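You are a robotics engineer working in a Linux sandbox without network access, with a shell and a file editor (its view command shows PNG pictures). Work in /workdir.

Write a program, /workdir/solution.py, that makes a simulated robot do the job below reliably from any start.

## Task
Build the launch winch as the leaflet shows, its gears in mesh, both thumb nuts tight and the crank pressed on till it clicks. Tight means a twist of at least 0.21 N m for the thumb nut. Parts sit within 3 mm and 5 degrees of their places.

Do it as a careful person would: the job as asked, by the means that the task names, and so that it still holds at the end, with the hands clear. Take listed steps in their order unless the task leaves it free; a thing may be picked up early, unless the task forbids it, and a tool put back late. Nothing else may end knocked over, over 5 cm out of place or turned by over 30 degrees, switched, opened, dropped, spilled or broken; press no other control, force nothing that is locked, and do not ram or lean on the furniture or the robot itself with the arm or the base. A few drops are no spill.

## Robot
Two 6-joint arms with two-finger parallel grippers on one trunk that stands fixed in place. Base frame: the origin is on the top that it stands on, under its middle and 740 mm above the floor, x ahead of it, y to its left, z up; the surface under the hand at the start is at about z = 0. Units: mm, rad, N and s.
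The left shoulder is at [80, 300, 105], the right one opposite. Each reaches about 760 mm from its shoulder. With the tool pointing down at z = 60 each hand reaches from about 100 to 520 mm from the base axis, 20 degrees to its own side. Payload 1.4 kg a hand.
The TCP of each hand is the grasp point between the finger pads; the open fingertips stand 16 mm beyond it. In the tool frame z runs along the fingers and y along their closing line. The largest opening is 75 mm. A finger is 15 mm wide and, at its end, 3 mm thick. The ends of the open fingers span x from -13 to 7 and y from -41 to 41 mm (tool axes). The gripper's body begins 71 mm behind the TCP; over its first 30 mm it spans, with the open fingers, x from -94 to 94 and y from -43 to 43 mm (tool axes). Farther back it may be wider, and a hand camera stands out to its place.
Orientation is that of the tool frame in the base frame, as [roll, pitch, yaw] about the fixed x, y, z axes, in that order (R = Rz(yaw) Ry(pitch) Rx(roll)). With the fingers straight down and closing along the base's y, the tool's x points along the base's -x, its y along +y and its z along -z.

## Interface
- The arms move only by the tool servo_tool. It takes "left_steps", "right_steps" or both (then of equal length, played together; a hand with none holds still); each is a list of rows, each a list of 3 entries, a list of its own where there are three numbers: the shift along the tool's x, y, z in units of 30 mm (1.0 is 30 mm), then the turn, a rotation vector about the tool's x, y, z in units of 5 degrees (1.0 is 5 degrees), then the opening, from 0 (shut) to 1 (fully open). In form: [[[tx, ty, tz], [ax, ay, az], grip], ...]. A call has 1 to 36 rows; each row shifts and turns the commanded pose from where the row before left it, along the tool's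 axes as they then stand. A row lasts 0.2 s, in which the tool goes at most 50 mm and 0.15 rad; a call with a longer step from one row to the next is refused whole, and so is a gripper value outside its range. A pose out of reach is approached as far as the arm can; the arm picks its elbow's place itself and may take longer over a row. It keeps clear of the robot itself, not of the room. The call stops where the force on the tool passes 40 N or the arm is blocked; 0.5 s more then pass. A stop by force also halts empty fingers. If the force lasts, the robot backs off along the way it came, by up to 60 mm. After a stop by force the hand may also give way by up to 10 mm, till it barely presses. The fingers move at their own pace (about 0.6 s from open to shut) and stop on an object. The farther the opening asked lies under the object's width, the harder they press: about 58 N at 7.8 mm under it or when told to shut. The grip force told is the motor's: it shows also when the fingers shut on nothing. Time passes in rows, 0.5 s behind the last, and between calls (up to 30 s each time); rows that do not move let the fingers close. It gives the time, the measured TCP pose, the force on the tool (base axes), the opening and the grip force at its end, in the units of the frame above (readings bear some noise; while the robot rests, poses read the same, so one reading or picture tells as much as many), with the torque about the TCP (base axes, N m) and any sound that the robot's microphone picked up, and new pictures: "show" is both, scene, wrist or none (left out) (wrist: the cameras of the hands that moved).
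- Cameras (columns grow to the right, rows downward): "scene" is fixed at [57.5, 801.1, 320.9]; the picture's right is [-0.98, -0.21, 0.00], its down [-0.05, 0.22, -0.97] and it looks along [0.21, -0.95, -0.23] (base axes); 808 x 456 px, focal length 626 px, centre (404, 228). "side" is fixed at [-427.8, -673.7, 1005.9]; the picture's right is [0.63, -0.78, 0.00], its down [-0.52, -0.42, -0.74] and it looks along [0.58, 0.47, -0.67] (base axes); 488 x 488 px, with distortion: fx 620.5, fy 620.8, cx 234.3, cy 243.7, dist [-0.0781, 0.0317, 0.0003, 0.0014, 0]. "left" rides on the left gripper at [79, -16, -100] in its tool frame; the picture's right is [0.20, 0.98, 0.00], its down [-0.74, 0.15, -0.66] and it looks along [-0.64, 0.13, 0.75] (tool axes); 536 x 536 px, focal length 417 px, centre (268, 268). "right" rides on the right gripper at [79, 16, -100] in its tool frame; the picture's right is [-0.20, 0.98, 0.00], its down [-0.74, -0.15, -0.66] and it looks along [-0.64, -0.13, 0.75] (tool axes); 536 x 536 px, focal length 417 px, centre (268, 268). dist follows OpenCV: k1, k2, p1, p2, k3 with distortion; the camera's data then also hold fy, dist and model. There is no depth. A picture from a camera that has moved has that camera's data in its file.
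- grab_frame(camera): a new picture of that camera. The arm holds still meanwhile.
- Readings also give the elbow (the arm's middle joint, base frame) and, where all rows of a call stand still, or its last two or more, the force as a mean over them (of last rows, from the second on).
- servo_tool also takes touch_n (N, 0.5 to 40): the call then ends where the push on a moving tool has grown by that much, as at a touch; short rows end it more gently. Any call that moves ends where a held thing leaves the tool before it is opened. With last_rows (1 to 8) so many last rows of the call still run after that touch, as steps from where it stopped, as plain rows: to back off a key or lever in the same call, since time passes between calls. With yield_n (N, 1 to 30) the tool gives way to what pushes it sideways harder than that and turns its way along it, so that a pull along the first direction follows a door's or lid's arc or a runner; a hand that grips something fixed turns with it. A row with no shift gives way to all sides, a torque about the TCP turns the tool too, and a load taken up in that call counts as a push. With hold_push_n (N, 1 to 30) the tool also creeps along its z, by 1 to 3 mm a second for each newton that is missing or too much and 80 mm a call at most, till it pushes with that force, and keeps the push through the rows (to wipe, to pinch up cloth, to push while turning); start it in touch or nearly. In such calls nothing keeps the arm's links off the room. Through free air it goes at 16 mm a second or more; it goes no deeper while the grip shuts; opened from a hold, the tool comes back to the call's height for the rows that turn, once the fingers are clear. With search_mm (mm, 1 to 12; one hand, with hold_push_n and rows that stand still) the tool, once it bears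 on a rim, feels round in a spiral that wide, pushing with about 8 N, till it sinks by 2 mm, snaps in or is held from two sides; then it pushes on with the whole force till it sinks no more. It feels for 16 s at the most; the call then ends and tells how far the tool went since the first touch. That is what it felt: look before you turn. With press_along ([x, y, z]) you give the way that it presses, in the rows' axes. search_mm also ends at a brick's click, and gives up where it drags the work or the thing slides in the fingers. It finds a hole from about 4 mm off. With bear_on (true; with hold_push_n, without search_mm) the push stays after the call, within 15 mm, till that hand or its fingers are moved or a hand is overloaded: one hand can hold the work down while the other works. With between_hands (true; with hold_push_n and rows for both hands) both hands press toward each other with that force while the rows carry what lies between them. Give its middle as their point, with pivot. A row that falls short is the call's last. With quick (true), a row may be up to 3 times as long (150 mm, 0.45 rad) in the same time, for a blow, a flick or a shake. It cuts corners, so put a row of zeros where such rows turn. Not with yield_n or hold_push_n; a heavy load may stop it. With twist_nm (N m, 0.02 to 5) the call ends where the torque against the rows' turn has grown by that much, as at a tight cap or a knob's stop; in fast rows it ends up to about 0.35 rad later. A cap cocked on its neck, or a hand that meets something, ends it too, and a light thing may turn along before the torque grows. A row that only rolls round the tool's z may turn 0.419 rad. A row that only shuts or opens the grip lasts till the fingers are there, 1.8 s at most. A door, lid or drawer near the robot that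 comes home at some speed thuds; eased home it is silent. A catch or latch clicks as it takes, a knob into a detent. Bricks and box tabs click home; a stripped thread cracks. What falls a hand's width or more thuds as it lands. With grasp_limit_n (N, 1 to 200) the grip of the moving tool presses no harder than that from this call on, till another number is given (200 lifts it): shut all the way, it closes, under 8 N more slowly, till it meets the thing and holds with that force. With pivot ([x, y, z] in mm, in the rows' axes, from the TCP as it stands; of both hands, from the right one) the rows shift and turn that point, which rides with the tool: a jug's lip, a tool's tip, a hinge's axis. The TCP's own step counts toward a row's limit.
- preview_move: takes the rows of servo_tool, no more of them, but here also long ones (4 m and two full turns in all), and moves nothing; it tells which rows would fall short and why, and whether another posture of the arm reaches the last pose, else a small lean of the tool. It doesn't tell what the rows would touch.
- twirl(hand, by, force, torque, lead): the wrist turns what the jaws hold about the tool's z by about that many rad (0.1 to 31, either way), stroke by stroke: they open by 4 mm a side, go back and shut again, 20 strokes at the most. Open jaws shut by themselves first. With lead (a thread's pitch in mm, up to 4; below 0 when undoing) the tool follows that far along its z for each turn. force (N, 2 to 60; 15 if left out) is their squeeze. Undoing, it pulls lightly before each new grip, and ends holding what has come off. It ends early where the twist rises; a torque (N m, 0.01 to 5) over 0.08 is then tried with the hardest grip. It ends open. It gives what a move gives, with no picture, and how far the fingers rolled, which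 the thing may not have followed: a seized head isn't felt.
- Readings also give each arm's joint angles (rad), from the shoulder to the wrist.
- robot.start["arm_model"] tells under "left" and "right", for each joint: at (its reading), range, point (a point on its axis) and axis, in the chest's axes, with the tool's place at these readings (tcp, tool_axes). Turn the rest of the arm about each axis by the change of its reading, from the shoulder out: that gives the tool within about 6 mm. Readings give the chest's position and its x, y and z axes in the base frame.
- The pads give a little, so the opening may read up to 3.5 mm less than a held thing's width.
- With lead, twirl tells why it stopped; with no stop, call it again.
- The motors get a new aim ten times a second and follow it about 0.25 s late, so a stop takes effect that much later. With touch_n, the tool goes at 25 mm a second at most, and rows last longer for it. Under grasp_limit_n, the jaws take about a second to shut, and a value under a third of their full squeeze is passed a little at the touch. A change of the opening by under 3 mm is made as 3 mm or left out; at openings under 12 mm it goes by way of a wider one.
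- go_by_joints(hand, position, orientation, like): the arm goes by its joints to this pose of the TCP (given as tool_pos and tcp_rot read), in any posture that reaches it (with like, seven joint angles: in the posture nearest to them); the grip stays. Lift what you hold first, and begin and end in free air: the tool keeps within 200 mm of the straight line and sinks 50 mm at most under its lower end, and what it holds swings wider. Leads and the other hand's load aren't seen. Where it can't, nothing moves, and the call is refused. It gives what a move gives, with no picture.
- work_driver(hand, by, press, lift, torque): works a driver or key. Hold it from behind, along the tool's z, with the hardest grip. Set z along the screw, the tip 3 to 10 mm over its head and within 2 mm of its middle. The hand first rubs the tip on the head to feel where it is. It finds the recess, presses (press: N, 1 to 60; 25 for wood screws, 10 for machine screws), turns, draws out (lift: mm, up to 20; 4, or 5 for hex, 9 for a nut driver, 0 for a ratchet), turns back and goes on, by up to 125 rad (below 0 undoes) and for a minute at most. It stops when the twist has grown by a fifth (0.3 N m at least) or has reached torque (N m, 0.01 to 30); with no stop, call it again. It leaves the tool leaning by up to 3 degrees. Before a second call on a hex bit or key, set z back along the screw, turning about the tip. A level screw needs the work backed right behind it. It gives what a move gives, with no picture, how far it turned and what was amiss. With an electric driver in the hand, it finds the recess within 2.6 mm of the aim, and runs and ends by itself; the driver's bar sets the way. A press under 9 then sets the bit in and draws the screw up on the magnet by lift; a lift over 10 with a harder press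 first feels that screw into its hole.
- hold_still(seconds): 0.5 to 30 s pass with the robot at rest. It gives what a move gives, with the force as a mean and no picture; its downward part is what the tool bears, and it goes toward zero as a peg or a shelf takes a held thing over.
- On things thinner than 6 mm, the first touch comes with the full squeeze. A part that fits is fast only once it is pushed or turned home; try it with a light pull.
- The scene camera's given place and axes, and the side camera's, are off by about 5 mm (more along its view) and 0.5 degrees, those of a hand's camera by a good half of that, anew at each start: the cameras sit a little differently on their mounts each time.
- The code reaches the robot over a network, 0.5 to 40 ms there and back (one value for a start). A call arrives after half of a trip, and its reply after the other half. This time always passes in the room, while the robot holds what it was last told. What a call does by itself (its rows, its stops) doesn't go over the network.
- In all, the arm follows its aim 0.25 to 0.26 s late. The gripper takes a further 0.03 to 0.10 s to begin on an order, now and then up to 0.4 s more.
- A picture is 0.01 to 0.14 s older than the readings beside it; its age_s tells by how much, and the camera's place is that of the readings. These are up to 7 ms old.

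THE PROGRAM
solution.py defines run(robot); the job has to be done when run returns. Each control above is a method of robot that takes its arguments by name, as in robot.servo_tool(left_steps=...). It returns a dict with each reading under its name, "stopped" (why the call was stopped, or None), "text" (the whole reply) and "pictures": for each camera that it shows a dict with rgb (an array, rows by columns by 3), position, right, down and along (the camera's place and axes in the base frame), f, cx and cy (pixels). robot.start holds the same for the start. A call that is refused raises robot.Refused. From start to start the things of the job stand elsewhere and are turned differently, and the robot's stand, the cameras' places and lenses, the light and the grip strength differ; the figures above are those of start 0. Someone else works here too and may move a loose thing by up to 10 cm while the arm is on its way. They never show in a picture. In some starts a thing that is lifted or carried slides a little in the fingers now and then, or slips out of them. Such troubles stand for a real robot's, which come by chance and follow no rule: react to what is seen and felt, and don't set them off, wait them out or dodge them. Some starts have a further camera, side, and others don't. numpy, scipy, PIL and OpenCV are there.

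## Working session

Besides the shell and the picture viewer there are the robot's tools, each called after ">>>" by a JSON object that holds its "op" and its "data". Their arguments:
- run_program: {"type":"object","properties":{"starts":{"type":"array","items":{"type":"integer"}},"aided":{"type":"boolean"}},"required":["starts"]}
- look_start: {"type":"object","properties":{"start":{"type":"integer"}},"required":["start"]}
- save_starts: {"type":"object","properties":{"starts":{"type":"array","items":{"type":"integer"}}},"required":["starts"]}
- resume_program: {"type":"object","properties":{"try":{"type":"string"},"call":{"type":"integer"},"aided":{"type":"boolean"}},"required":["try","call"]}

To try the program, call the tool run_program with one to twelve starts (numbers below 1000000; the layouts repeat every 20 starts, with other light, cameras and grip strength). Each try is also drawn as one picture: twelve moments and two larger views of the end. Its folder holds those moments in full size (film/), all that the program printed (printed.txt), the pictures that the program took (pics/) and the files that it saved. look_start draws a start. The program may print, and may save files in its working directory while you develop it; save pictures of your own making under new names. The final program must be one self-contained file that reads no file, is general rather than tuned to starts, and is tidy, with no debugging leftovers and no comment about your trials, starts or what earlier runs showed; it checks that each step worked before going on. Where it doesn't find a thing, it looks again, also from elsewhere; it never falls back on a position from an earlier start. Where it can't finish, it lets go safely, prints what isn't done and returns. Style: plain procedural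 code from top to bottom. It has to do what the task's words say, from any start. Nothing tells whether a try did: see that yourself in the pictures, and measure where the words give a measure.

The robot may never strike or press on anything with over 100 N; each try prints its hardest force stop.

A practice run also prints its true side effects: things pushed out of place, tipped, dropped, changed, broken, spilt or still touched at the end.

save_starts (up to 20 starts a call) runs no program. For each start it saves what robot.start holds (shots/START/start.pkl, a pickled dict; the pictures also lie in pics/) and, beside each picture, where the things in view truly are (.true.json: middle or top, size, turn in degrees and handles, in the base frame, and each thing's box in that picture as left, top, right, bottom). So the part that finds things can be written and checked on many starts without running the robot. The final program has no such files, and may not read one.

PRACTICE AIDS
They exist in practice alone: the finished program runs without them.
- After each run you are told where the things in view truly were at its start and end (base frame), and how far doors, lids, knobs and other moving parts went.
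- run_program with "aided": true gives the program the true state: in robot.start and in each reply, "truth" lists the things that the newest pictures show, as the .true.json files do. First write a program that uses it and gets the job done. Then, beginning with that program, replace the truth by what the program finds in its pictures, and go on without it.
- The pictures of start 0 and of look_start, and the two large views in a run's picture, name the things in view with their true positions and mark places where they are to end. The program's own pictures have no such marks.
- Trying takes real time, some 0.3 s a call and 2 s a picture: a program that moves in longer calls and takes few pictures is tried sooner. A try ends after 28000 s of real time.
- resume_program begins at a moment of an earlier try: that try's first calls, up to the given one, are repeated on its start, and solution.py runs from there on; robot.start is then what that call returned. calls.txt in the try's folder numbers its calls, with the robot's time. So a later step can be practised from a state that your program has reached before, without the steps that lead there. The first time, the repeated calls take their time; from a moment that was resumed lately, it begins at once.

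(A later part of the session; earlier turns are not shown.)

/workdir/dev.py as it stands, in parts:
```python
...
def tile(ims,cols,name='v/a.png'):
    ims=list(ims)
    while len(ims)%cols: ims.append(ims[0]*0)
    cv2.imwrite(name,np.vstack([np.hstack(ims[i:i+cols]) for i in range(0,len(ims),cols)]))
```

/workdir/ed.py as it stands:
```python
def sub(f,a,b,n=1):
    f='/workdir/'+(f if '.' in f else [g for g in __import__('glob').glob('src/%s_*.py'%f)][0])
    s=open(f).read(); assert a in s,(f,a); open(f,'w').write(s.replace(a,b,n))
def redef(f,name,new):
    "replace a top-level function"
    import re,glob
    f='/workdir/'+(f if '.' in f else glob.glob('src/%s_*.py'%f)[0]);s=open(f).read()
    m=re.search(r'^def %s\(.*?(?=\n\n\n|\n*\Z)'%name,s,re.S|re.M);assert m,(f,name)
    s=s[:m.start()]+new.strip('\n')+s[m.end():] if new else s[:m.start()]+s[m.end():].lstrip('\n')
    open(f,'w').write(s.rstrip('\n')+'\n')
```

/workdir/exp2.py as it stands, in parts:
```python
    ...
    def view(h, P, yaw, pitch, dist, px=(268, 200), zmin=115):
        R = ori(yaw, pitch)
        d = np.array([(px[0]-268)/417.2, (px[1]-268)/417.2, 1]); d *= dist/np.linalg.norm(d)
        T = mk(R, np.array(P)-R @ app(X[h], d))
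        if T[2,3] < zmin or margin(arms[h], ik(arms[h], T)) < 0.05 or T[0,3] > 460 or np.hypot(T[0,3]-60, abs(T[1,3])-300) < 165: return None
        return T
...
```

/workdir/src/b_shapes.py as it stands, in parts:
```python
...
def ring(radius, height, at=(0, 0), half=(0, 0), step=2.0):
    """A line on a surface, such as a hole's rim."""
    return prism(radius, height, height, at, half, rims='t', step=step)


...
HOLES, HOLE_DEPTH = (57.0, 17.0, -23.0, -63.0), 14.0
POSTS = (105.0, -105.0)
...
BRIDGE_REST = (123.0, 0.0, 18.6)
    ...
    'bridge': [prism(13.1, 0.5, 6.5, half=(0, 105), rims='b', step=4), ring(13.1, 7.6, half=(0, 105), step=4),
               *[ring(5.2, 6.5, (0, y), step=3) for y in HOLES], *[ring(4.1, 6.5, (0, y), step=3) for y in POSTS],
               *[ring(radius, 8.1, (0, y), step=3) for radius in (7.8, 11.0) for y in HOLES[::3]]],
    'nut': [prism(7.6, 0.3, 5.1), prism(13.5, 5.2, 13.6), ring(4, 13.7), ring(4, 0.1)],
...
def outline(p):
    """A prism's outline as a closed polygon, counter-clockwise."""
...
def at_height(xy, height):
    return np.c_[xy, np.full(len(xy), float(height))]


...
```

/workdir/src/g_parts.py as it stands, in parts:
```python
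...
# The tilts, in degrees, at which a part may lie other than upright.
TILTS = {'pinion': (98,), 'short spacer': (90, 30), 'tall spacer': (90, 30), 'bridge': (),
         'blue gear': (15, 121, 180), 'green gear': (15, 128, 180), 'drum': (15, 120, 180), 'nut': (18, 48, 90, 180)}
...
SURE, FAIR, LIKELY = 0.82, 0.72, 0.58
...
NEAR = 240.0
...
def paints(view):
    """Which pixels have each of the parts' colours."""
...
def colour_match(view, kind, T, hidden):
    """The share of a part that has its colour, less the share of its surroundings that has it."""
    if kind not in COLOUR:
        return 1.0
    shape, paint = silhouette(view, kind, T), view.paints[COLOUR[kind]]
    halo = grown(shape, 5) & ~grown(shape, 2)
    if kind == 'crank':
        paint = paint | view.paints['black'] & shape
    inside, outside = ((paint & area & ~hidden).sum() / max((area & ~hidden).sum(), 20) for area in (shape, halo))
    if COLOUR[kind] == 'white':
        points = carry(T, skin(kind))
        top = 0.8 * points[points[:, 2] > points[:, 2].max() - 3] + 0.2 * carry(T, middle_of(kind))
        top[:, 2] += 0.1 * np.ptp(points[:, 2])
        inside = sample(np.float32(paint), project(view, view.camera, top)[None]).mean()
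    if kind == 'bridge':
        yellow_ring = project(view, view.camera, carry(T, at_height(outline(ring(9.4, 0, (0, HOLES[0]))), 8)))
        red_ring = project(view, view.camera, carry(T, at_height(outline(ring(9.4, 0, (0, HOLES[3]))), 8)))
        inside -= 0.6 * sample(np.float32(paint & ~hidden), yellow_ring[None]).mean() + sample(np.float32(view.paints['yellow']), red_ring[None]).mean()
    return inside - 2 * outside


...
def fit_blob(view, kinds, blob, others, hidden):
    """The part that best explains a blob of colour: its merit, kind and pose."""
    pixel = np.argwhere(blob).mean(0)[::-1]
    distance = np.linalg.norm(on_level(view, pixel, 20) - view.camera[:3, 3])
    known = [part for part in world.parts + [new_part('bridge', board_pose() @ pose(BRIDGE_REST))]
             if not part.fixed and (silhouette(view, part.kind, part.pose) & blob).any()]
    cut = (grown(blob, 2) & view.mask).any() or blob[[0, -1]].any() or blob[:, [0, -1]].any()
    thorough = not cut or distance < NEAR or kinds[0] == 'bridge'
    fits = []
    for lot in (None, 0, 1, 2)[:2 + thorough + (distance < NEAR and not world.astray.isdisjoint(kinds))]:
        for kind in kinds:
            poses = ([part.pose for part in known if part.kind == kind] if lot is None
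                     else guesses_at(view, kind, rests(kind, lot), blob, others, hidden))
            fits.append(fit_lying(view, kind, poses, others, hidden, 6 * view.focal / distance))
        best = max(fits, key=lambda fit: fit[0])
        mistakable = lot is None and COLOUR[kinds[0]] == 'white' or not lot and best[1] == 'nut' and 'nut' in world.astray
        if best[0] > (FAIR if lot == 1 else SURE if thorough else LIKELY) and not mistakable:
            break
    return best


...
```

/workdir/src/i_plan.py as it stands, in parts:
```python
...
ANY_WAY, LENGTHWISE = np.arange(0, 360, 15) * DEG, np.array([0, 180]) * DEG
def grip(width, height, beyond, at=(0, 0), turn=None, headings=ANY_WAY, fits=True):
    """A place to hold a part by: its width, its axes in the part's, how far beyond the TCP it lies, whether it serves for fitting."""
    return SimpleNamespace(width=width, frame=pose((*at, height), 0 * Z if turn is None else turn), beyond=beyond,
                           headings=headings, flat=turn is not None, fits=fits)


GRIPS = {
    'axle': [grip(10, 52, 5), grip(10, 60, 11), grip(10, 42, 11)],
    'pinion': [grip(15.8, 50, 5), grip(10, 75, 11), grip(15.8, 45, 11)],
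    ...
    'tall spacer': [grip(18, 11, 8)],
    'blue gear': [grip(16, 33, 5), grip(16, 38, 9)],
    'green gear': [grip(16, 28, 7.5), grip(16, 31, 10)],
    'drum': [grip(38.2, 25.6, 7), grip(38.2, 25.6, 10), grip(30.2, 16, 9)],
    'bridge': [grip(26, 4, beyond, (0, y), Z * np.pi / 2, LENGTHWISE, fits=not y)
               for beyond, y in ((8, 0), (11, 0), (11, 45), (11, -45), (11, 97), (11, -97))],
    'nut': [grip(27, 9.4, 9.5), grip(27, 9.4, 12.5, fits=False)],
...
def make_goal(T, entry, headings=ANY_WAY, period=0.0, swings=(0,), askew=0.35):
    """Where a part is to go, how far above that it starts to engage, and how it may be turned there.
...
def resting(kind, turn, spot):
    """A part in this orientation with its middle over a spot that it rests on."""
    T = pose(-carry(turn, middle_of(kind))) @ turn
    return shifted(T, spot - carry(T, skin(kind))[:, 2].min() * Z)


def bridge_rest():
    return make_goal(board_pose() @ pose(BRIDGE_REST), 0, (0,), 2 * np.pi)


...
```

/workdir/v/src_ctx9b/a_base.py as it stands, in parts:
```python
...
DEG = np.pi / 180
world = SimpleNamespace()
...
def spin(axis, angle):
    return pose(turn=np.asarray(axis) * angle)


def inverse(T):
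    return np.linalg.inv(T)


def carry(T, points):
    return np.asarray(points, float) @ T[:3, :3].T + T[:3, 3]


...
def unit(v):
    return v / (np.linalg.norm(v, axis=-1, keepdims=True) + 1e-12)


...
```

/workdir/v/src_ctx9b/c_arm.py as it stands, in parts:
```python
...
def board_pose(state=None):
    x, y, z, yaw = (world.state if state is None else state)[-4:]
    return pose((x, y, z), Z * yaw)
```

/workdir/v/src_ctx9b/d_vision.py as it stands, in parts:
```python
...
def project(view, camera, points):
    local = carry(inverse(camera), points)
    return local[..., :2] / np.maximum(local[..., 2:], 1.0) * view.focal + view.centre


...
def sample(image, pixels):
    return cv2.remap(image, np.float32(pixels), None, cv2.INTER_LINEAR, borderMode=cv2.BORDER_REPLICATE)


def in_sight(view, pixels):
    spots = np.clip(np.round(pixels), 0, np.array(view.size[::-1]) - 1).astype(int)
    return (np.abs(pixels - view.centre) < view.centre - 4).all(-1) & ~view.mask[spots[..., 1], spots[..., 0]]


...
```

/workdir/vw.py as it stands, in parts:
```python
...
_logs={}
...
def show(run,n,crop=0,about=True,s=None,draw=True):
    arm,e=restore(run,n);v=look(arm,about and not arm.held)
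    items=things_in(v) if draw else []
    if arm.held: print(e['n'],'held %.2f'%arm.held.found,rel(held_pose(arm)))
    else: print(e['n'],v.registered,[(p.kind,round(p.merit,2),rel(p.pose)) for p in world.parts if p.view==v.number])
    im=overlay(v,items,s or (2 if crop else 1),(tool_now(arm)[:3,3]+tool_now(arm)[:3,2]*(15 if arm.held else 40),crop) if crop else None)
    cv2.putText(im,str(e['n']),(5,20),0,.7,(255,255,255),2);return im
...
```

```bash
cd /workdir; ./tf 023_start73 353 400 | grep -v "plan green.*None" | head -50; echo ======; ./tf 023_start86 359 400 | grep -v "plan drum.*None" | head -60
```

```text
#353 DROP green gear [-1.6 -26.8 109.0 | 0.4 0.6 yaw -68.2] row 12 of 15
#353   ! bring the arm was stopped: DROP green gear
#354 MARK recovered clock 621
#357 look r pic 114 reg tool [-33.9 -22.2 111.5 | 31.4 1.0 yaw -178.3]
#359 look r pic 115 reg tool [-36.0 29.5 210.8 | 13.0 9.6 yaw 116.1]
#361 look r pic 116 reg tool [55.2 5.6 81.7 | 1.0 -2.9 yaw 119.7]
#361 locate green gear 0.71 d184 [79.4 -13.1 36.8 | -50.1 11.1 yaw -104.2]
#361 relay None
#361 relay None
#361 best_shove green gear [79.4 -13.1 36.8 | -50.1 11.1 yaw -104.2] right [75.1 -51.5 37.9 | 6.9 4.1 yaw -149.3] [0. 1. 0.]
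#364 look r pic 117 reg tool [72.6 -51.0 75.7 | 7.0 3.5 yaw -149.4]
#375 look r pic 118 reg tool [39.8 13.1 84.7 | 4.0 0.1 yaw -178.9]
#375 MARK shove clock 697
#375 locate green gear 0.73 d191 [81.6 32.4 38.1 | -50.6 1.7 yaw 2.7]
#375 relay None
#375 relay None
#375 best_shove green gear [81.6 32.4 38.1 | -50.6 1.7 yaw 2.7] right [74.8 70.6 46.5 | 6.9 4.1 yaw -149.4] [-0. -1.  0.]
#378 look r pic 119 reg tool [75.5 64.9 90.9 | 7.1 3.3 yaw -150.5]
#389 look r pic 120 reg tool [68.1 -24.8 83.1 | -0.6 30.9 yaw -89.9]
#389 MARK shove clock 752
#389 locate green gear 0.93 d191 [82.4 2.7 35.9 | -28.2 39.9 yaw -0.8]
#389 relay None
#389 relay None
#389 best_shove green gear [82.4 2.7 35.9 | -28.2 39.9 yaw -0.8] right [80.7 -28.0 25.7 | 7.7 2.1 yaw -164.4] [-0.26  0.97  0.  ]
#392 look r pic 121 reg tool [78.8 -28.4 68.1 | 8.0 3.1 yaw -163.6]
#403 look r pic 122 reg tool [45.3 30.8 83.9 | 4.8 0.2 yaw -178.6]
#403 MARK shove clock 801
#403 locate green gear 0.75 d191 [70.8 -0.7 36.5 | -7.4 50.9 yaw 11.6]
#403 plan green gear [70.8 -0.7 36.5 | -7.4 50.9 yaw 11.6] right cost 9.1 lean -16
#403 plan green gear [70.8 -0.7 36.5 | -7.4 50.9 yaw 11.6] right cost 8.3 lean -16
#403 plan green gear [70.8 -0.7 36.5 | -7.4 50.9 yaw 11.6] right cost 8.8 lean -16
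#403 relay ('right', '11.0', '[-77.7 -214.1 36.8 | 45.5 -19.3 yaw -109.4]')
#406 look r pic 123 reg tool [70.8 25.6 70.4 | -2.8 -16.8 yaw -83.9]
#406   ! pick_up the green gear cannot be taken as it lies
#406 MARK recovered clock 827
#406 locate green gear 0.90 d169 [73.6 -0.4 36.1 | -10.8 50.5 yaw -14.8]
#406 relay None
#406 relay None
#406 best_shove green gear [73.6 -0.4 36.1 | -10.8 50.5 yaw -14.8] right [66.2 -29.0 25.6 | 7.7 2.1 yaw -164.5] [0. 1. 0.]
#409 look r pic 124 NOREG tool [74.8 -28.6 69.1 | 9.4 3.0 yaw -163.6]
#419 look r pic 125 reg tool [43.6 40.0 86.6 | 4.0 -0.9 yaw 165.5]
#419 MARK shove clock 880
#421 look r pic 126 reg tool [19.5 74.1 143.8 | 0.4 -0.6 yaw 115.5]
#423 look r pic 127 reg tool [36.8 16.1 79.0 | 3.0 -0.4 yaw 164.3]
#425 look r pic 128 reg tool [45.7 100.6 177.5 | 12.3 9.5 yaw -175.4]
#427 look r pic 129 reg tool [37.3 10.2 75.6 | 3.0 0.0 yaw -179.2]
#429 look r pic 130 reg tool [-105.3 83.9 211.5 | 8.3 13.2 yaw 137.0]
#429 locate green gear 0.94 d390 [55.6 12.6 37.0 | 47.1 15.0 yaw -123.8]
#431 look r pic 131 reg tool [36.6 22.6 86.8 | 18.2 -4.9 yaw 164.7]
#431 locate green gear 0.86 d194 [56.8 11.9 35.8 | 48.7 13.4 yaw -160.5]
======
#359 DROP drum [1.2 -81.5 132.4 | 0.6 -0.8 yaw -54.3] row 9 of 15
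#359   ! bring the arm was stopped: DROP drum
#360 MARK recovered clock 628
#363 look l pic 120 reg tool [-29.5 -62.8 117.0 | 19.5 -0.9 yaw 178.7]
#365 look l pic 121 reg tool [-59.3 -123.8 146.3 | 1.4 -0.1 yaw -170.5]
#367 look l pic 122 reg tool [-64.0 -127.2 143.5 | -0.3 0.8 yaw -135.8]
#369 look l pic 123 reg tool [12.5 -197.1 81.8 | 2.9 1.0 yaw -149.4]
#369 locate drum 0.74 d192 [30.5 -185.1 36.1 | -22.3 50.1 yaw -71.2]
#369 relay None
#369 relay None
#369 best_shove drum [30.5 -185.1 36.1 | -22.3 50.1 yaw -71.2] right [65.1 -170.1 43.2 | 2.1 7.7 yaw -105.6] [-0.97 -0.26  0.  ]
#373 look r pic 124 reg tool [64.0 -171.7 86.6 | 2.4 7.8 yaw -106.4]
#384 look r pic 125 reg tool [-5.5 -208.4 90.6 | 5.1 18.5 yaw -106.0]
#384 MARK shove clock 709
#384 locate drum 0.84 d191 [-3.3 -189.3 36.6 | -23.3 49.0 yaw -68.6]
#384 plan drum [-3.3 -189.3 36.6 | -23.3 49.0 yaw -68.6] right cost 5.1 lean -2
#384 plan drum [-3.3 -189.3 36.6 | -23.3 49.0 yaw -68.6] right cost 5.5 lean -2
#384 plan drum [-3.3 -189.3 36.6 | -23.3 49.0 yaw -68.6] right cost 5.6 lean -2
#384 relay ('right', '8.6', '[6.2 -247.1 38.7 | 41.6 32.3 yaw -35.5]')
#387 look r pic 126 reg tool [-20.8 -175.0 70.5 | 10.3 5.0 yaw -56.2]
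#387 plan drum [-3.8 -190.1 37.1 | -23.1 49.3 yaw -68.3] right cost 4.7 lean -2
#393 look r pic 127 reg held 0.93 [-2.4 -190.5 37.6 | -22.8 49.6 yaw -69.6] inhand [ 0.18 -0.27 -1.02  0.17  0.08  0.82]
#395 MARK pick_up clock 742
#395 route low [68. 75. 75. 55.]
#396 DROP drum [-1.9 -219.8 84.4 | -4.4 60.6 yaw -100.0] row 2 of 14
#396   ! bring the arm was stopped: DROP drum
#396   ! put_down the arm was stopped: DROP drum
#400 MARK recovered clock 751
#403 look r pic 128 reg tool [22.7 -229.1 145.4 | 0.2 0.2 yaw -36.5]
#405 look r pic 129 reg tool [-4.4 -186.3 82.7 | -17.3 9.7 yaw -30.8]
#405 locate drum 0.84 d190 [-25.6 -172.7 34.3 | -0.0 0.1 yaw -175.7]
#405 relay None
#405 relay None
#405 best_shove drum [-25.6 -172.7 34.3 | -0.0 0.1 yaw -175.7] left [-19.5 -132.8 39.1 | 6.9 -4.1 yaw 149.2] [-0.26 -0.97  0.  ]
#409 look l pic 130 reg tool [-22.1 -136.4 82.3 | 6.7 -4.1 yaw 148.8]
#420 look l pic 131 reg tool [-61.7 -177.6 78.7 | 25.9 -15.5 yaw 148.9]
#420 MARK shove clock 803
#420 locate drum 0.82 d191 [-37.3 -204.9 36.6 | -0.3 -0.2 yaw 172.9]
#420 relay None
#420 relay None
#420 best_shove drum [-37.3 -204.9 36.6 | -0.3 -0.2 yaw 172.9] right [-18.7 -238.3 41.3 | 7.8 2.0 yaw -165.8] [-0.5   0.87  0.  ]
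#424 look r pic 132 reg tool [-16.1 -239.3 82.6 | 7.1 1.9 yaw -166.0]
#435 look r pic 133 reg tool [-77.0 -165.2 80.2 | 26.4 -15.2 yaw 149.1]
#435 MARK shove clock 845
#435 locate drum 0.87 d182 [-51.3 -172.6 35.2 | -0.2 0.1 yaw 177.4]
#435 relay None
#435 relay None
#435 best_shove drum [-51.3 -172.6 35.2 | -0.2 0.1 yaw 177.4] left [-45.9 -133.4 40.0 | 6.9 -4.1 yaw 149.3] [-0. -1.  0.]
#439 look l pic 134 reg tool [-49.5 -134.6 84.8 | 6.6 -4.4 yaw 148.7]
#450 look l pic 135 reg tool [-85.2 -175.8 79.7 | 26.0 -15.3 yaw 149.0]
#450 MARK shove clock 885
#450 locate drum 0.78 d190 [-61.9 -202.2 36.9 | -0.4 -0.2 yaw -176.6]
#450 relay None
#450 relay None
#450 best_shove drum [-61.9 -202.2 36.9 | -0.4 -0.2 yaw -176.6] right [-52.1 -241.6 41.7 | 5.7 5.6 yaw -135.7] [-0.26  0.97  0.  ]
#454 look r pic 136 reg tool [-53.9 -240.7 85.3 | 5.4 5.9 yaw -135.1]
#465 look r pic 137 reg tool [-76.8 -211.2 81.3 | 8.1 30.1 yaw -106.1]
#465 MARK shove clock 926
#465 locate drum 0.89 d191 [-77.6 -172.7 34.7 | -0.1 -0.0 yaw 177.3]
#465 relay None
```

```bash
cd /workdir; export OMP_NUM_THREADS=1; python3 - <<'P'
from vw import *
import vw
ims=[]
for run,ns in (('023_start77',(611,632,653)),('023_start73',(361,403)),('023_start86',(405,))):
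    for n in ns: ims.append(cv2.resize(show(run,n),(440,440)))
    vw._logs.clear()
tile(ims,3)
P
```

```text
611 False []
632 False []
653 False []
361 True [('bridge', np.float64(0.9), '[123.2 -0.1 18.3 | 0.0 0.0 yaw 0.1]'), ('crank', np.float64(0.84), '[96.1 -68.5 20.7 | -58.9 31.1 yaw -121.0]'), ('green gear', np.float64(0.71), '[79.4 -13.1 36.8 | -50.1 11.1 yaw -104.2]')]
403 True [('bridge', np.float64(0.91), '[123.2 0.1 18.0 | 0.1 -0.0 yaw -0.0]'), ('crank', np.float64(0.8), '[94.8 -67.8 21.7 | -59.0 31.0 yaw -121.0]'), ('green gear', np.float64(0.75), '[70.8 -0.7 36.5 | -7.4 50.9 yaw 11.6]')]
405 True [('drum', np.float64(0.84), '[-25.6 -172.7 34.3 | -0.0 0.1 yaw -175.7]')]
```

View /workdir/v/a.png

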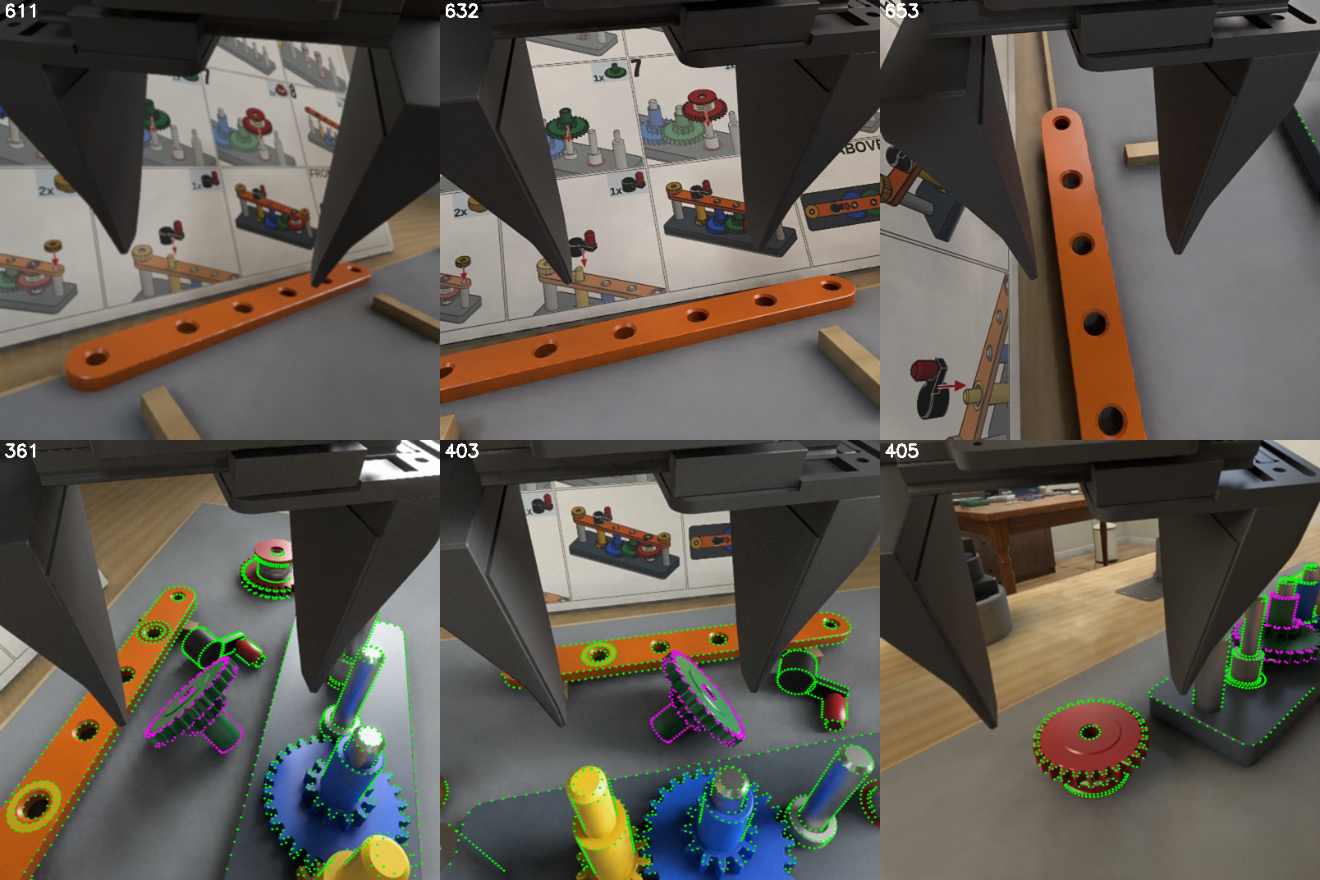

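```bash
cd /workdir; cat src/c_arm.py src/e_room.py
```

```text
# ---------------------------------------------------------------- the arms

JOINTS = [0, 1, 3, 4, 5, 6]
SAG = np.array([0, -0.5, 0.2, -1.5, -3.0, 0]) * DEG
ARM_DOUBT = np.r_[np.array([0.7, 1.0, 1.0, 2.0, 2.0, 2.5]) * DEG, np.array([0.01, 0.8, 0.8, 1.2, 1.5, 0.3]) * DEG,
                  [0.3, 0.3, 0.8], np.full(3, 0.2 * DEG), [1.5, 1.0, 1.0]]
JOINT_NOISE = np.array([0.06, 0.05, 0.05, 0.07, 0.1, 0.12]) * DEG
ARM_STATES = len(ARM_DOUBT)


def read_tool(hand, reply=None):
    reply = reply or world.reply
    return pose(reply[hand + '_tool_pos'], Rotation.from_euler('xyz', reply[hand + '_tcp_rot']).as_rotvec())


def axes_pose(axes, position):
    return pose(position, Rotation.from_matrix(np.array(axes).T).as_rotvec())


def make_arm(start, hand):
    """The arm's chain, from the model that the robot gives."""
    model = start['arm_model'][hand]
    chest = axes_pose(start['chest axes'], start['chest position'])
    arm = SimpleNamespace(hand=hand, at=np.array(model['at'])[JOINTS], limits=np.array(model['range'])[JOINTS],
                          points=carry(chest, np.array(model['point'])[JOINTS]),
                          axes=unit(np.array(model['axis'])[JOINTS] @ chest[:3, :3].T),
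                          tool=chest @ axes_pose(model['tool_axes'], model['tcp']), held=None, grip=1.0,
                          parked=False, grey=None, slip=np.eye(4), failures=[])
    arm.screws = [np.vstack([np.c_[np.cross(np.eye(3), axis), np.cross(point, axis)], np.zeros(4)])
                  for point, axis in zip(arm.points, arm.axes)]
    base, shoulder, elbow, wrist, cross, roll = arm.points
    centre = cross + arm.axes[4] * ((roll - cross) @ arm.axes[4])
    arm.centre = carry(inverse(arm.tool), centre)
    arm.shoulder = np.array([np.linalg.norm((shoulder - base)[:2]), shoulder[2]])
    arm.lengths = np.linalg.norm([elbow - shoulder, wrist - elbow, centre - wrist], axis=1)
    arm.signs = np.sign(np.sum(arm.axes * [Z, Y, Y, Y, X, Z], axis=1))
    arm.zero = arm.at - arm.signs * link_angles(arm, arm.tool[None])[0]
    picture = start['pictures'][hand]
    camera = axes_pose([picture['right'], picture['down'], picture['along']], picture['position'])
    arm.mount = inverse(read_tool(hand, start)) @ camera
    arm.states = slice(HANDS.index(hand) * ARM_STATES, (HANDS.index(hand) + 1) * ARM_STATES)
    return arm


def link_angles(arm, tools):
    """The angles between the links for these tool poses; nan where they are out of reach."""
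    centre = tools[:, :3, :3] @ arm.centre + tools[:, :3, 3] - arm.points[0] * [1, 1, 0]
    swing = np.arctan2(centre[:, 1], centre[:, 0])
    R = Rotation.from_rotvec(-swing[:, None] * Z).as_matrix() @ tools[:, :3, :3] @ DOWN[:3, :3]
    pitch, tip = np.arctan2(R[:, 0, 2], R[:, 2, 2]), -np.arcsin(np.clip(R[:, 1, 2], -1, 1))
    roll = np.arctan2(R[:, 1, 0], R[:, 1, 1])
    upper, fore, hand = arm.lengths
    out = np.hypot(centre[:, 0], centre[:, 1]) + hand * np.sin(pitch) - arm.shoulder[0]
    up = centre[:, 2] + hand * np.cos(pitch) - arm.shoulder[1]
    cosine = (out ** 2 + up ** 2 - upper ** 2 - fore ** 2) / (2 * upper * fore)
    bend = np.arccos(np.where(np.abs(cosine) < 1, cosine, np.nan))
    lift = np.arctan2(out, up) - np.arctan2(fore * np.sin(bend), upper + fore * np.cos(bend))
    return np.c_[swing, lift, bend, pitch - lift - bend, tip, roll]


def joints_for(arm, tools):
    return arm.zero + arm.signs * link_angles(arm, np.reshape(tools, (-1, 4, 4)))


def chain(arm, joints):
    """The tool's pose, and each joint's point and axis, for one or many sets of joint angles."""
    T, points, axes = np.eye(4), [], []
    for i, (point, axis) in enumerate(zip(arm.points, arm.axes)):
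        angle = (joints[..., i] - arm.at[i])[..., None, None]
        T = T @ (np.eye(4) + np.sin(angle) * arm.screws[i] + (1 - np.cos(angle)) * arm.screws[i] @ arm.screws[i])
        points.append(T[..., :3, :3] @ point + T[..., :3, 3])
        axes.append(T[..., :3, :3] @ axis)
    return T @ arm.tool, np.stack(points, -2), np.stack(axes, -2)


def joint_errors(arm, joints, state):
    """By how much the joints truly differ from their readings: offsets, and sag under the hand's weight."""
    T, points, axes = chain(arm, joints)
    levers = np.cross(axes, (T @ [-30, 0, -130, 1])[..., None, :3] - points)[..., 2] / 300
    return state[:6] + (SAG + state[6:12]) * levers


def true_tool(arm, joints, state=None):
    state = world.state[arm.states] if state is None else state
    return shifted(chain(arm, joints + joint_errors(arm, joints, state))[0], state[18:21])


def readings_for(arm, tools):
    """What the joints read when the tool truly has these poses; nan where they are out of reach."""
    state = world.state[arm.states]
    joints = joints_for(arm, shifted(tools, -state[18:21]))
    return joints - joint_errors(arm, joints - state[:6], state)


def leeway(arm, joints):
    """How far the nearest joint is from the end of its range."""
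    return np.nan_to_num(np.minimum(joints - arm.limits[:, 0], arm.limits[:, 1] - joints), nan=-1).min(-1)


def joints_now(arm):
    return joints_for(arm, read_tool(arm.hand))[0]


def tool_now(arm):
    """The tool's true pose: the model's, and what the last picture showed it to be off by."""
    return arm.slip @ true_tool(arm, joints_now(arm))


def camera_mount(arm, state=None):
    state = world.state[arm.states] if state is None else state
    return nudged(arm.mount, state[12:18])


def board_pose(state=None):
    x, y, z, yaw = (world.state if state is None else state)[-4:]
    return pose((x, y, z), Z * yaw)


# ---------------------------------------------------------------- room to move

FULL_OPENING = 75.0
JOINT_MARGIN = 0.05
SLIDE = 12.0
TIGHTEST = -14.0


def carry_all(poses, points):
    return points @ np.swapaxes(poses[:, :3, :3], 1, 2) + poses[:, None, :3, 3]


def hand_balls(arm, opening):
    """Balls that cover the hand: their centres in tool axes, and their radii."""
    balls = []
    for z in (15, 11, 6, 0, -7, -15, -24, -34, -45, -56, -66):
        far = np.interp(z, (-66, -37.5, 1.1, 15), (-78, -52.6, -17.6, -5))
        faces = np.interp(z, (-66, 1.1), (3.5, 0)), np.interp(z, (-66, -48, -12, 15), (26, 22.3, 7.5, 2.8))
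        balls += [(x, side * (opening / 2 + y), z, max(-z / 30, 0))
                  for x in np.linspace(far, 6.4, 3 + (15 - z) // 11) for y in faces for side in (1, -1)]
    balls += [(x, y, -78, 14) for x in np.linspace(-84, 5, 8) for y in np.linspace(-36, 36, 6)]
    balls += [(-44, 0, z, 44) for z in (-125, -165, -205)]
    eye = arm.mount[:3, 3]
    balls += [(*point, 14) for point in np.linspace((0, 0, -140), eye - 30 * arm.mount[:3, 2], 5)]
    balls += [(*(eye - back * arm.mount[:3, 2]), 24) for back in (5, 22)]
    return np.array(balls)


@cache
def skin(kind):
    """Points all over a part, in its own axes."""
    return np.vstack([at_height(rim_samples(p)[0][::3], height) for p in solids(kind)
                      for height in np.linspace(p.low, p.high, 2 + int((p.high - p.low) / 12))])


def ground_at(points):
    """The height of the board or the table under these points."""
    if not world.board_found:
        return np.zeros(np.shape(points)[:-1])
    local = carry(inverse(board_pose()), points)
    return (np.abs(local[..., :2] - BOARD_MIDDLE) < BOARD_HALF).all(-1) * BOARD_TOP + board_pose()[2, 3]


def room_from(things, tools, balls):
    """For each tool pose, how near the balls come to these things."""
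    return rooms_from(things, tools, balls).min(1)


def rooms_from(things, tools, balls):
    points = carry_all(tools, balls[:, :3])
    room = np.full(points.shape[:2], 30.0)
    for kind, T in things:
        near = np.linalg.norm(points - T[:3, 3], axis=2) - balls[:, 3] < (330 if kind == 'frame' else 150)
        near &= points[..., 2] - balls[:, 3] < 150
        room[near] = np.minimum(room[near], distance_to(kind, T, points[near]) - (near * balls[:, 3])[near])
    return room


def room_over_ground(tools, balls):
    points = carry_all(tools, balls[:, :3])
    return (points[..., 2] - balls[:, 3] - ground_at(points)).min(1)


def room_in_bounds(tools, balls):
    """How far the balls keep from the leaflet behind the board and from what lies beyond its ends."""
    points, radii = carry_all(tools, balls[:, :3]), balls[:, 3]
    if not world.board_found:
        return np.minimum(points[..., 2] - 105, world.farthest + 0.5 * points[..., 2] - points[..., 0]).min(1)
    x, y, z = np.moveaxis(carry(inverse(board_pose()), points), -1, 0)
    leaflet = np.max([(198 + 0.6 * z - x) / 1.17, np.abs(y) - 240, z - 285], axis=0)
    cloths = np.maximum(np.minimum(y + 420, 430 - y), z - np.where(y < 0, 105, 65))
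    return (np.minimum(leaflet, cloths) - radii).min(1)


def distance_to_link(points, start, end):
    along, points = (end - start)[..., None, :], points - start[..., None, :]
    share = np.clip((points * along).sum(-1) / (along ** 2).sum(-1), 0, 1)
    return np.linalg.norm(points - share[..., None] * along, axis=-1)


def guard_balls(arm, opening):
    """Balls round the hand, in tool axes, which the robot keeps off its own body."""
    finger, camera = opening / 2 - 6.5, arm.mount[:3, 3] - 12 * arm.mount[:3, 2]
    pairs = ((0, finger, 5, 22), (-30, finger, -45, 45), (-70, 25, -85, 52))
    return np.array([*[(x, side * y, z, radius) for side in (1, -1) for x, y, z, radius in pairs],
                     (-10, 15 * np.sign(camera[1]), -85, 55), *[(-44, 0, z, 44) for z in (-125, -165, -205)], (*camera, 23)])


def room_from_robot(arm, joints, opening):
    """About how far the arm is from where the robot stops it to keep clear of itself, and its wrist from the table."""
    (tools, links, _), balls = chain(arm, joints), guard_balls(arm, opening)
    hand = carry_all(tools, balls[:, :3])
    forearm = np.swapaxes(np.linspace(links[:, 2], links[:, 3], 5)[1:], 0, 1)
    whole, radii = np.concatenate([hand, forearm, links[:, 4:5]], 1), np.r_[balls[:, 3], 53, 53, 53, 63, 63]
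    foot, other_foot = arm.points[0] * [1, 1, 0], arm.points[0] * [1, -1, 0]
    room = [distance_to_link(hand, *link) - balls[:, 3] - radius for *link, radius in
            ((links[:, 1], links[:, 2], 40), (foot, foot + 39 * Z, 79), (other_foot, other_foot + 39 * Z, 79))]
    room += [distance_to_link(whole, *link) - radii - radius for *link, radius in
             ((0 * Z, 65 * Z, 35), (0 * Z, 450 * Z - 135 * X, 29), (other_foot + 100 * Z, other_foot + 370 * Z, 40))]
    return np.hstack(room + [2 * (links[:, 3:5, 2] - 96)]).min(1)


def obstacles(but=None):
    things = [('frame', board_pose())] if world.board_found else []
    return things + [(part.kind, part.pose) for part in world.parts if part is not but]


def free_room(arm, joints, opening=FULL_OPENING):
    """For each of these joint readings, how near the hand and its load come to anything."""
    tools, balls = true_tool(arm, joints), moving_balls(arm, opening)
    guarded = np.interp(room_from_robot(arm, joints, opening), (-100, TIGHTEST, 10, 100), (-40, 3, 12, 100))
    return np.min([room_from(obstacles(), tools, balls), room_over_ground(tools, balls),
                   room_in_bounds(tools, balls) + 10, guarded], axis=0)


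def opening_of(arm):
    return world.reply[arm.hand + '_grip_width']


def moving_balls(arm, opening):
    """Balls that cover the hand and its load, also were that to slide down somewhat."""
    balls = hand_balls(arm, opening)
    if not arm.held:
        return balls
    slid = shifted(arm.held.pose, -SLIDE * tool_now(arm)[2, :3])
    load = np.vstack([carry(T, skin(arm.held.kind)) for T in (slid, arm.held.pose)])
    return np.vstack([np.c_[load, np.zeros(len(load))], balls])


def raised(arm, joints, level, radius):
    """The joint readings for the same pose at least this high and this far from the arm's foot, leaning if need be."""
    T = true_tool(arm, joints)
    out = (T[:3, 3] - arm.points[0]) * [1, 1, 0]
    T = shifted(T, max(level - T[2, 3], 0) * Z + max(radius - np.linalg.norm(out), 0) * unit(out))
    options = readings_for(arm, np.array([turned_about(T, T[:3, 3], np.cross(unit(out), Z) * lean * DEG)
                                          for lean in (0, 4, 8, 14, -8, 20, -16, 28, 36, -28)]))
    fitting = options[leeway(arm, options) > JOINT_MARGIN / 2]
    return fitting[0] if len(fitting) else joints


def fine_path(corners, step):
    legs = [np.linspace(a, b, 2 + int(np.abs(b - a).max() / step))[1:] for a, b in zip(corners, corners[1:])]
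    return np.vstack([corners[0], *legs])


def low_ways(arm, start, goal):
    """Corners, as joint readings, of ways that bend aside rather than rise, so that a load has not far to fall."""
    tools = true_tool(arm, start + np.outer((0, 0.3, 0.7, 1), goal - start))
    across = unit(np.cross(Z, tools[-1, :3, 3] - tools[0, :3, 3]))
    for up in (0, 20, 45):
        for aside in (0, 45, -45, 90, -90):
            bends = shifted(tools[1:3], aside * across)
            bends[:, 2, 3] = tools[::3, 2, 3].min() + up
            if leeway(arm, readings_for(arm, bends)).min() > JOINT_MARGIN:
                yield [start, *readings_for(arm, bends), goal]


def high_ways(arm, start, goal):
    """Corners of ways that lead ever higher over things and wider round the robot."""
    for level, radius in ((0, 0), (70, 0), (100, 0), (130, 0), (160, 0), (160, 240), (195, 260), (230, 300)):
        yield [start, raised(arm, start, level, 0), raised(arm, start, level, radius),
               raised(arm, goal, level, radius), raised(arm, goal, level, 0), goal]


def room_to_spare(arm, corners, wanted):
    """By how much a way has more than the wanted room, less near its ends; -inf if it touches more than they do."""
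    path = fine_path(corners, 0.03)
    room = free_room(arm, path, opening_of(arm))
    gone, left = (25 * np.abs(path - end).max(1) for end in (path[0], path[-1]))
    if room.min() < min(room[0] - 1.5, room[-1] - 1.5, 3):
        return -np.inf
    return (room - np.minimum(np.minimum(room[0] + gone, room[-1] + left) - 1.5, wanted)).min()


def route(arm, goal):
    """Joint readings to pass on the way to the goal: the lowest way that is free."""
    start, best = joints_now(arm), (-np.inf, None)
    for corners in low_ways(arm, start, goal) if arm.held else ():
        if room_to_spare(arm, corners, 17) >= 0:
            return corners
    for corners in high_ways(arm, start, goal):
        best = max(best, (room_to_spare(arm, corners, 12), corners), key=lambda way: way[0])
        if best[0] >= 0:
            break
    if best[1] is None:
        raise Trouble('there is no free way')
    return best[1]


# ---------------------------------------------------------------- moving

def row(arm, step=np.zeros(6)):
    return [[float(v) for v in step[:3] / 30], [float(v) for v in step[3:] / (5 * DEG)], float(arm.grip)]


def send(arm, rows, **options):
    """Plays rows; gives the reason if they were stopped."""
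    for first in range(0, len(rows), 36):
        world.reply = world.robot.servo_tool(**{arm.hand + '_steps': rows[first:first + 36]}, show='none', **options)
        world.sounds += world.reply.get('heard') or ''
        if world.reply['stopped']:
            return world.reply['stopped']
    return None


def rows_along(arm, poses, pace):
    """Rows that follow these poses, by about pace mm each, starting and ending gently."""
    steps = np.array([offset(a, b) for a, b in zip(poses, poses[1:])])
    effort = np.max([np.linalg.norm(steps[:, :3], axis=1) / pace, np.linalg.norm(steps[:, 3:], axis=1) / 0.13], axis=0)
    marks = np.r_[0, np.cumsum(effort + 1e-9)]
    shares = np.r_[0.5, np.ones(int(marks[-1])), 0.5] if marks[-1] > 0.5 else np.ones(1)
    rows, at = [], poses[0]
    for mark in np.cumsum(shares) / shares.sum() * marks[-1]:
        i = min(np.searchsorted(marks, mark) - 1, len(steps) - 1)
        then = nudged(poses[i], steps[i] * (mark - marks[i]) / (marks[i + 1] - marks[i]))
        rows.append(row(arm, offset(at, then)))
        at = then
    return rows


def rows_to(arm, tools, pace):
    """Rows that take the tool in straight lines through these true poses."""
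    joints = readings_for(arm, inverse(arm.slip) @ np.array(tools))
    if leeway(arm, joints).min() < -0.01:
        raise Trouble('the place is out of reach')
    return rows_along(arm, [read_tool(arm.hand), *chain(arm, joints)[0]], pace)


def miss(arm, tool):
    """How far the tool is from a pose, in mm; a degree counts as 2 mm."""
    gap = offset(tool_now(arm), tool)
    return max(np.linalg.norm(gap[:3]), 2 * np.linalg.norm(gap[3:]) / DEG)


def glide(arm, tool, pace=12.0):
    """A short straight move."""
    stopped = send(arm, rows_to(arm, [tool], pace) + [row(arm)])
    if stopped:
        raise Trouble('the arm was stopped: ' + stopped)


def feel(arm, tool, pace, push):
    """A slow straight move that ends where it meets this much push; tells whether it did."""
    stopped = send(arm, rows_to(arm, [tool], pace) + [row(arm)], touch_n=push)
    if arm.held and not holding(arm):
        raise Trouble(f'the {arm.held.kind} has left the fingers')
    return bool(stopped)


def rise(arm, by, pace=12.0):
    glide(arm, shifted(tool_now(arm), by * Z), pace)


def holding(arm):
    """Whether the fingers are still as far apart as the part is wide."""
    return -4.5 < opening_of(arm) - arm.held.hold.width < 2.5


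def setback(arm, tools):
    """For each tool pose, a cost for being like one at which this arm has failed."""
    costs = np.zeros(len(tools))
    for failed in arm.failures:
        alike = (tools[:, :3, :3] * failed[:3, :3]).sum((1, 2)) > 1 + 2 * np.cos(25 * DEG)
        costs += 2.0 * (alike & (np.linalg.norm(tools[:, :3, 3] - failed[:3, 3], axis=1) < 50))
    return costs


def lift_out(arm, by):
    """Lifts the hand straight up, as far as it reaches and nothing holds it back."""
    for _ in np.arange(0, by, 15):
        tool = shifted(tool_now(arm), 15 * Z)
        if leeway(arm, readings_for(arm, tool)[0]) < 0.02 or send(arm, rows_to(arm, [tool], 5), touch_n=20):
            return


def open_in_the_clear(arm, opening):
    """Sets the fingers' opening, after lifting the hand till they have room for that."""
    balls = np.vstack([hand_balls(arm, each) for each in np.linspace(opening_of(arm), opening, 5)])
    tools = np.array([shifted(tool_now(arm), up * Z) for up in range(0, 100, 15)])
    lift_out(arm, 15 * np.cumprod(room_from(obstacles(), tools, balls) < 6).sum())
    set_opening(arm, opening)


def travel(arm, tool, opening=None):
    """Takes the hand to a true pose by a free way, with this opening, after the other arm has made room."""
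    for other in world.arms.values():
        if other is not arm:
            park(other)
    world.aim = arm, tool
    if opening is not None and abs(opening - opening_of(arm)) > 3:
        open_in_the_clear(arm, opening)
    follow(arm, tool)


def follow(arm, tool):
    goal = readings_for(arm, tool)[0]
    if leeway(arm, goal) < 0:
        raise Trouble('the place is out of reach')
    arm.parked, arm.slip = False, np.eye(4)
    for _ in range(2):
        poses = chain(arm, fine_path(route(arm, goal), 0.05))[0]
        stopped = send(arm, rows_along(arm, poses, 28.0 if arm.held else 42.0) + [row(arm)])
        if stopped:
            raise Trouble('the arm was stopped: ' + stopped)
        if miss(arm, tool) < 15:
            return
    raise Trouble('the arm fell short')


def park(arm):
    """Takes an arm to its own side, out of the other's way."""
    if not arm.parked:
        swing = SIDE[arm.hand] * 50 * DEG
        spot = arm.points[0] * [1, 1, 0] + (250 * np.cos(swing), 250 * np.sin(swing), 185)
        follow(arm, pose(spot) @ tool_turn(swing, 12 * DEG))
        arm.parked = True


def set_opening(arm, opening):
    arm.grip = float(np.clip(opening / FULL_OPENING, 0, 1))
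    send(arm, [row(arm)] * 2)
    return opening_of(arm)


def photograph(arm):
    world.reply = world.robot.servo_tool(**{arm.hand + '_steps': [row(arm)]}, show='wrist')
    return make_view(arm, world.reply['pictures'][arm.hand])
```

```bash
cd /workdir; export OMP_NUM_THREADS=1; cp -r src v/src_ctx10a; cat > e6.py <<'P'
from ed import *
sub('b','''               *[ring(5.2, 6.5, (0, y), step=3) for y in HOLES], *[ring(4.1, 6.5, (0, y), step=3) for y in POSTS],
''','''               *[ring(5.2 if y in HOLES else 4.1, z, (0, y), step=3) for y in HOLES + POSTS for z in (0.5, 6.5)],
''')
sub('g',"'bridge': (),","'bridge': (90, 180),")
sub('g','''        yellow_ring = project(view, view.camera, carry(T, at_height(outline(ring(9.4, 0, (0, HOLES[0]))), 8)))
        red_ring = project(view, view.camera, carry(T, at_height(outline(ring(9.4, 0, (0, HOLES[3]))), 8)))
        inside -= 0.6 * sample(np.float32(paint & ~hidden), yellow_ring[None]).mean() + sample(np.float32(view.paints['yellow']), red_ring[None]).mean()
    return inside - 2 * outside
''','''        inside -= wrong_rings(view, T, hidden)
    return inside - 2 * outside


def wrong_rings(view, T, hidden):
    """How ill the colours round the bridge's holes suit a pose: the top has a yellow ring and a red one, the underside none."""
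    top = carry(inverse(T), view.camera[:3, 3])[2] > 4
    rings = project(view, view.camera, [carry(T, at_height(outline(ring(9.4, 0, (0, y))), 8 * top)) for y in HOLES[::3]])
    shown = in_sight(view, rings) & (sample(np.float32(hidden), rings) < 0.5)
    orange, yellow = (sample(np.float32(view.paints[colour]), rings) * shown for colour in ('orange', 'yellow'))
    if top:
        return 0.6 * orange[0].mean() + yellow[1].mean()
    return 1.5 * (shown - orange).mean(1).max() + 0.6 * (shown.mean(1).max() < 0.5)
''')
sub('g','''    thorough = not cut or distance < NEAR or kinds[0] == 'bridge'
''','''    thorough = 'bridge' in world.astray if kinds[0] == 'bridge' else not cut or distance < NEAR
''')
sub('g','''        if best[0] > (FAIR if lot == 1 else SURE if thorough else LIKELY) and not mistakable:''',
'''        if best[0] > (FAIR if lot == 1 else SURE if thorough or best[1] == 'bridge' else LIKELY) and not mistakable:''')
sub('i','''GRIPS = {
''','''BY_WHEEL = grip(60, 4.2, 5, fits=False)
BY_FACES = [grip(7.6, 3.8, 5, turn=unit(np.array([1, side, side])) * 120 * DEG, headings=LENGTHWISE, fits=False) for side in (1, -1)]
GRIPS = {
''')
sub('i',"grip(16, 38, 9)],","grip(16, 38, 9), BY_WHEEL],")
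sub('i',"grip(16, 31, 10)],","grip(16, 31, 10), BY_WHEEL],")
sub('i',"grip(30.2, 16, 9)],","grip(30.2, 16, 9), BY_WHEEL],")
sub('i','''for beyond, y in ((8, 0), (11, 0), (11, 45), (11, -45), (11, 97), (11, -97))],''','''for beyond, y in ((8, 0), (12, 0), (12, 45), (12, -45), (12, 97), (12, -97))] + BY_FACES,''')
redef('i','bridge_rest','''
def bridge_rest(roll=0):
    """The goal for laying the bridge on its rests, rolled by so many degrees, so that it settles in their middle."""
    spot = np.array(BRIDGE_REST) + (5 * np.sin(roll * DEG), 0, 0)
    turns = [resting('bridge', spin(Y, roll * DEG) @ spin(Z, yaw), spot) for yaw in LENGTHWISE]
    goal = make_goal(board_pose() @ turns[0], 0, LENGTHWISE[:1 + bool(roll)], 2 * np.pi, askew=0.35 + 0.4 * (0 < roll < 90))
    return goal
''')
P
grep -n "bridge_rest\|BRIDGE_REST" src/*.py | cut -c1-170
```

```text
src/b_shapes.py:19:BRIDGE_REST = (123.0, 0.0, 18.6)
src/b_shapes.py:40:              *[prism(0.5, BOARD_TOP, BRIDGE_REST[2], (123, y), (19.5, 4.5), rims='') for y in (85, -85)],
src/g_parts.py:282:    known = [part for part in world.parts + [new_part('bridge', board_pose() @ pose(BRIDGE_REST))]
src/h_search.py:68:    return spots.reshape(-1, 3)[bar.argmax()] - BRIDGE_REST
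src/h_search.py:82:        world.parts.append(new_part('bridge', board_pose() @ pose(BRIDGE_REST)))
src/i_plan.py:176:def bridge_rest():
src/i_plan.py:177:    return make_goal(board_pose() @ pose(BRIDGE_REST), 0, (0,), 2 * np.pi)
src/i_plan.py:238:        return plan_carry(part, bridge_rest(), gap)
src/k_fit.py:142:        goals = [bridge_rest()]
```

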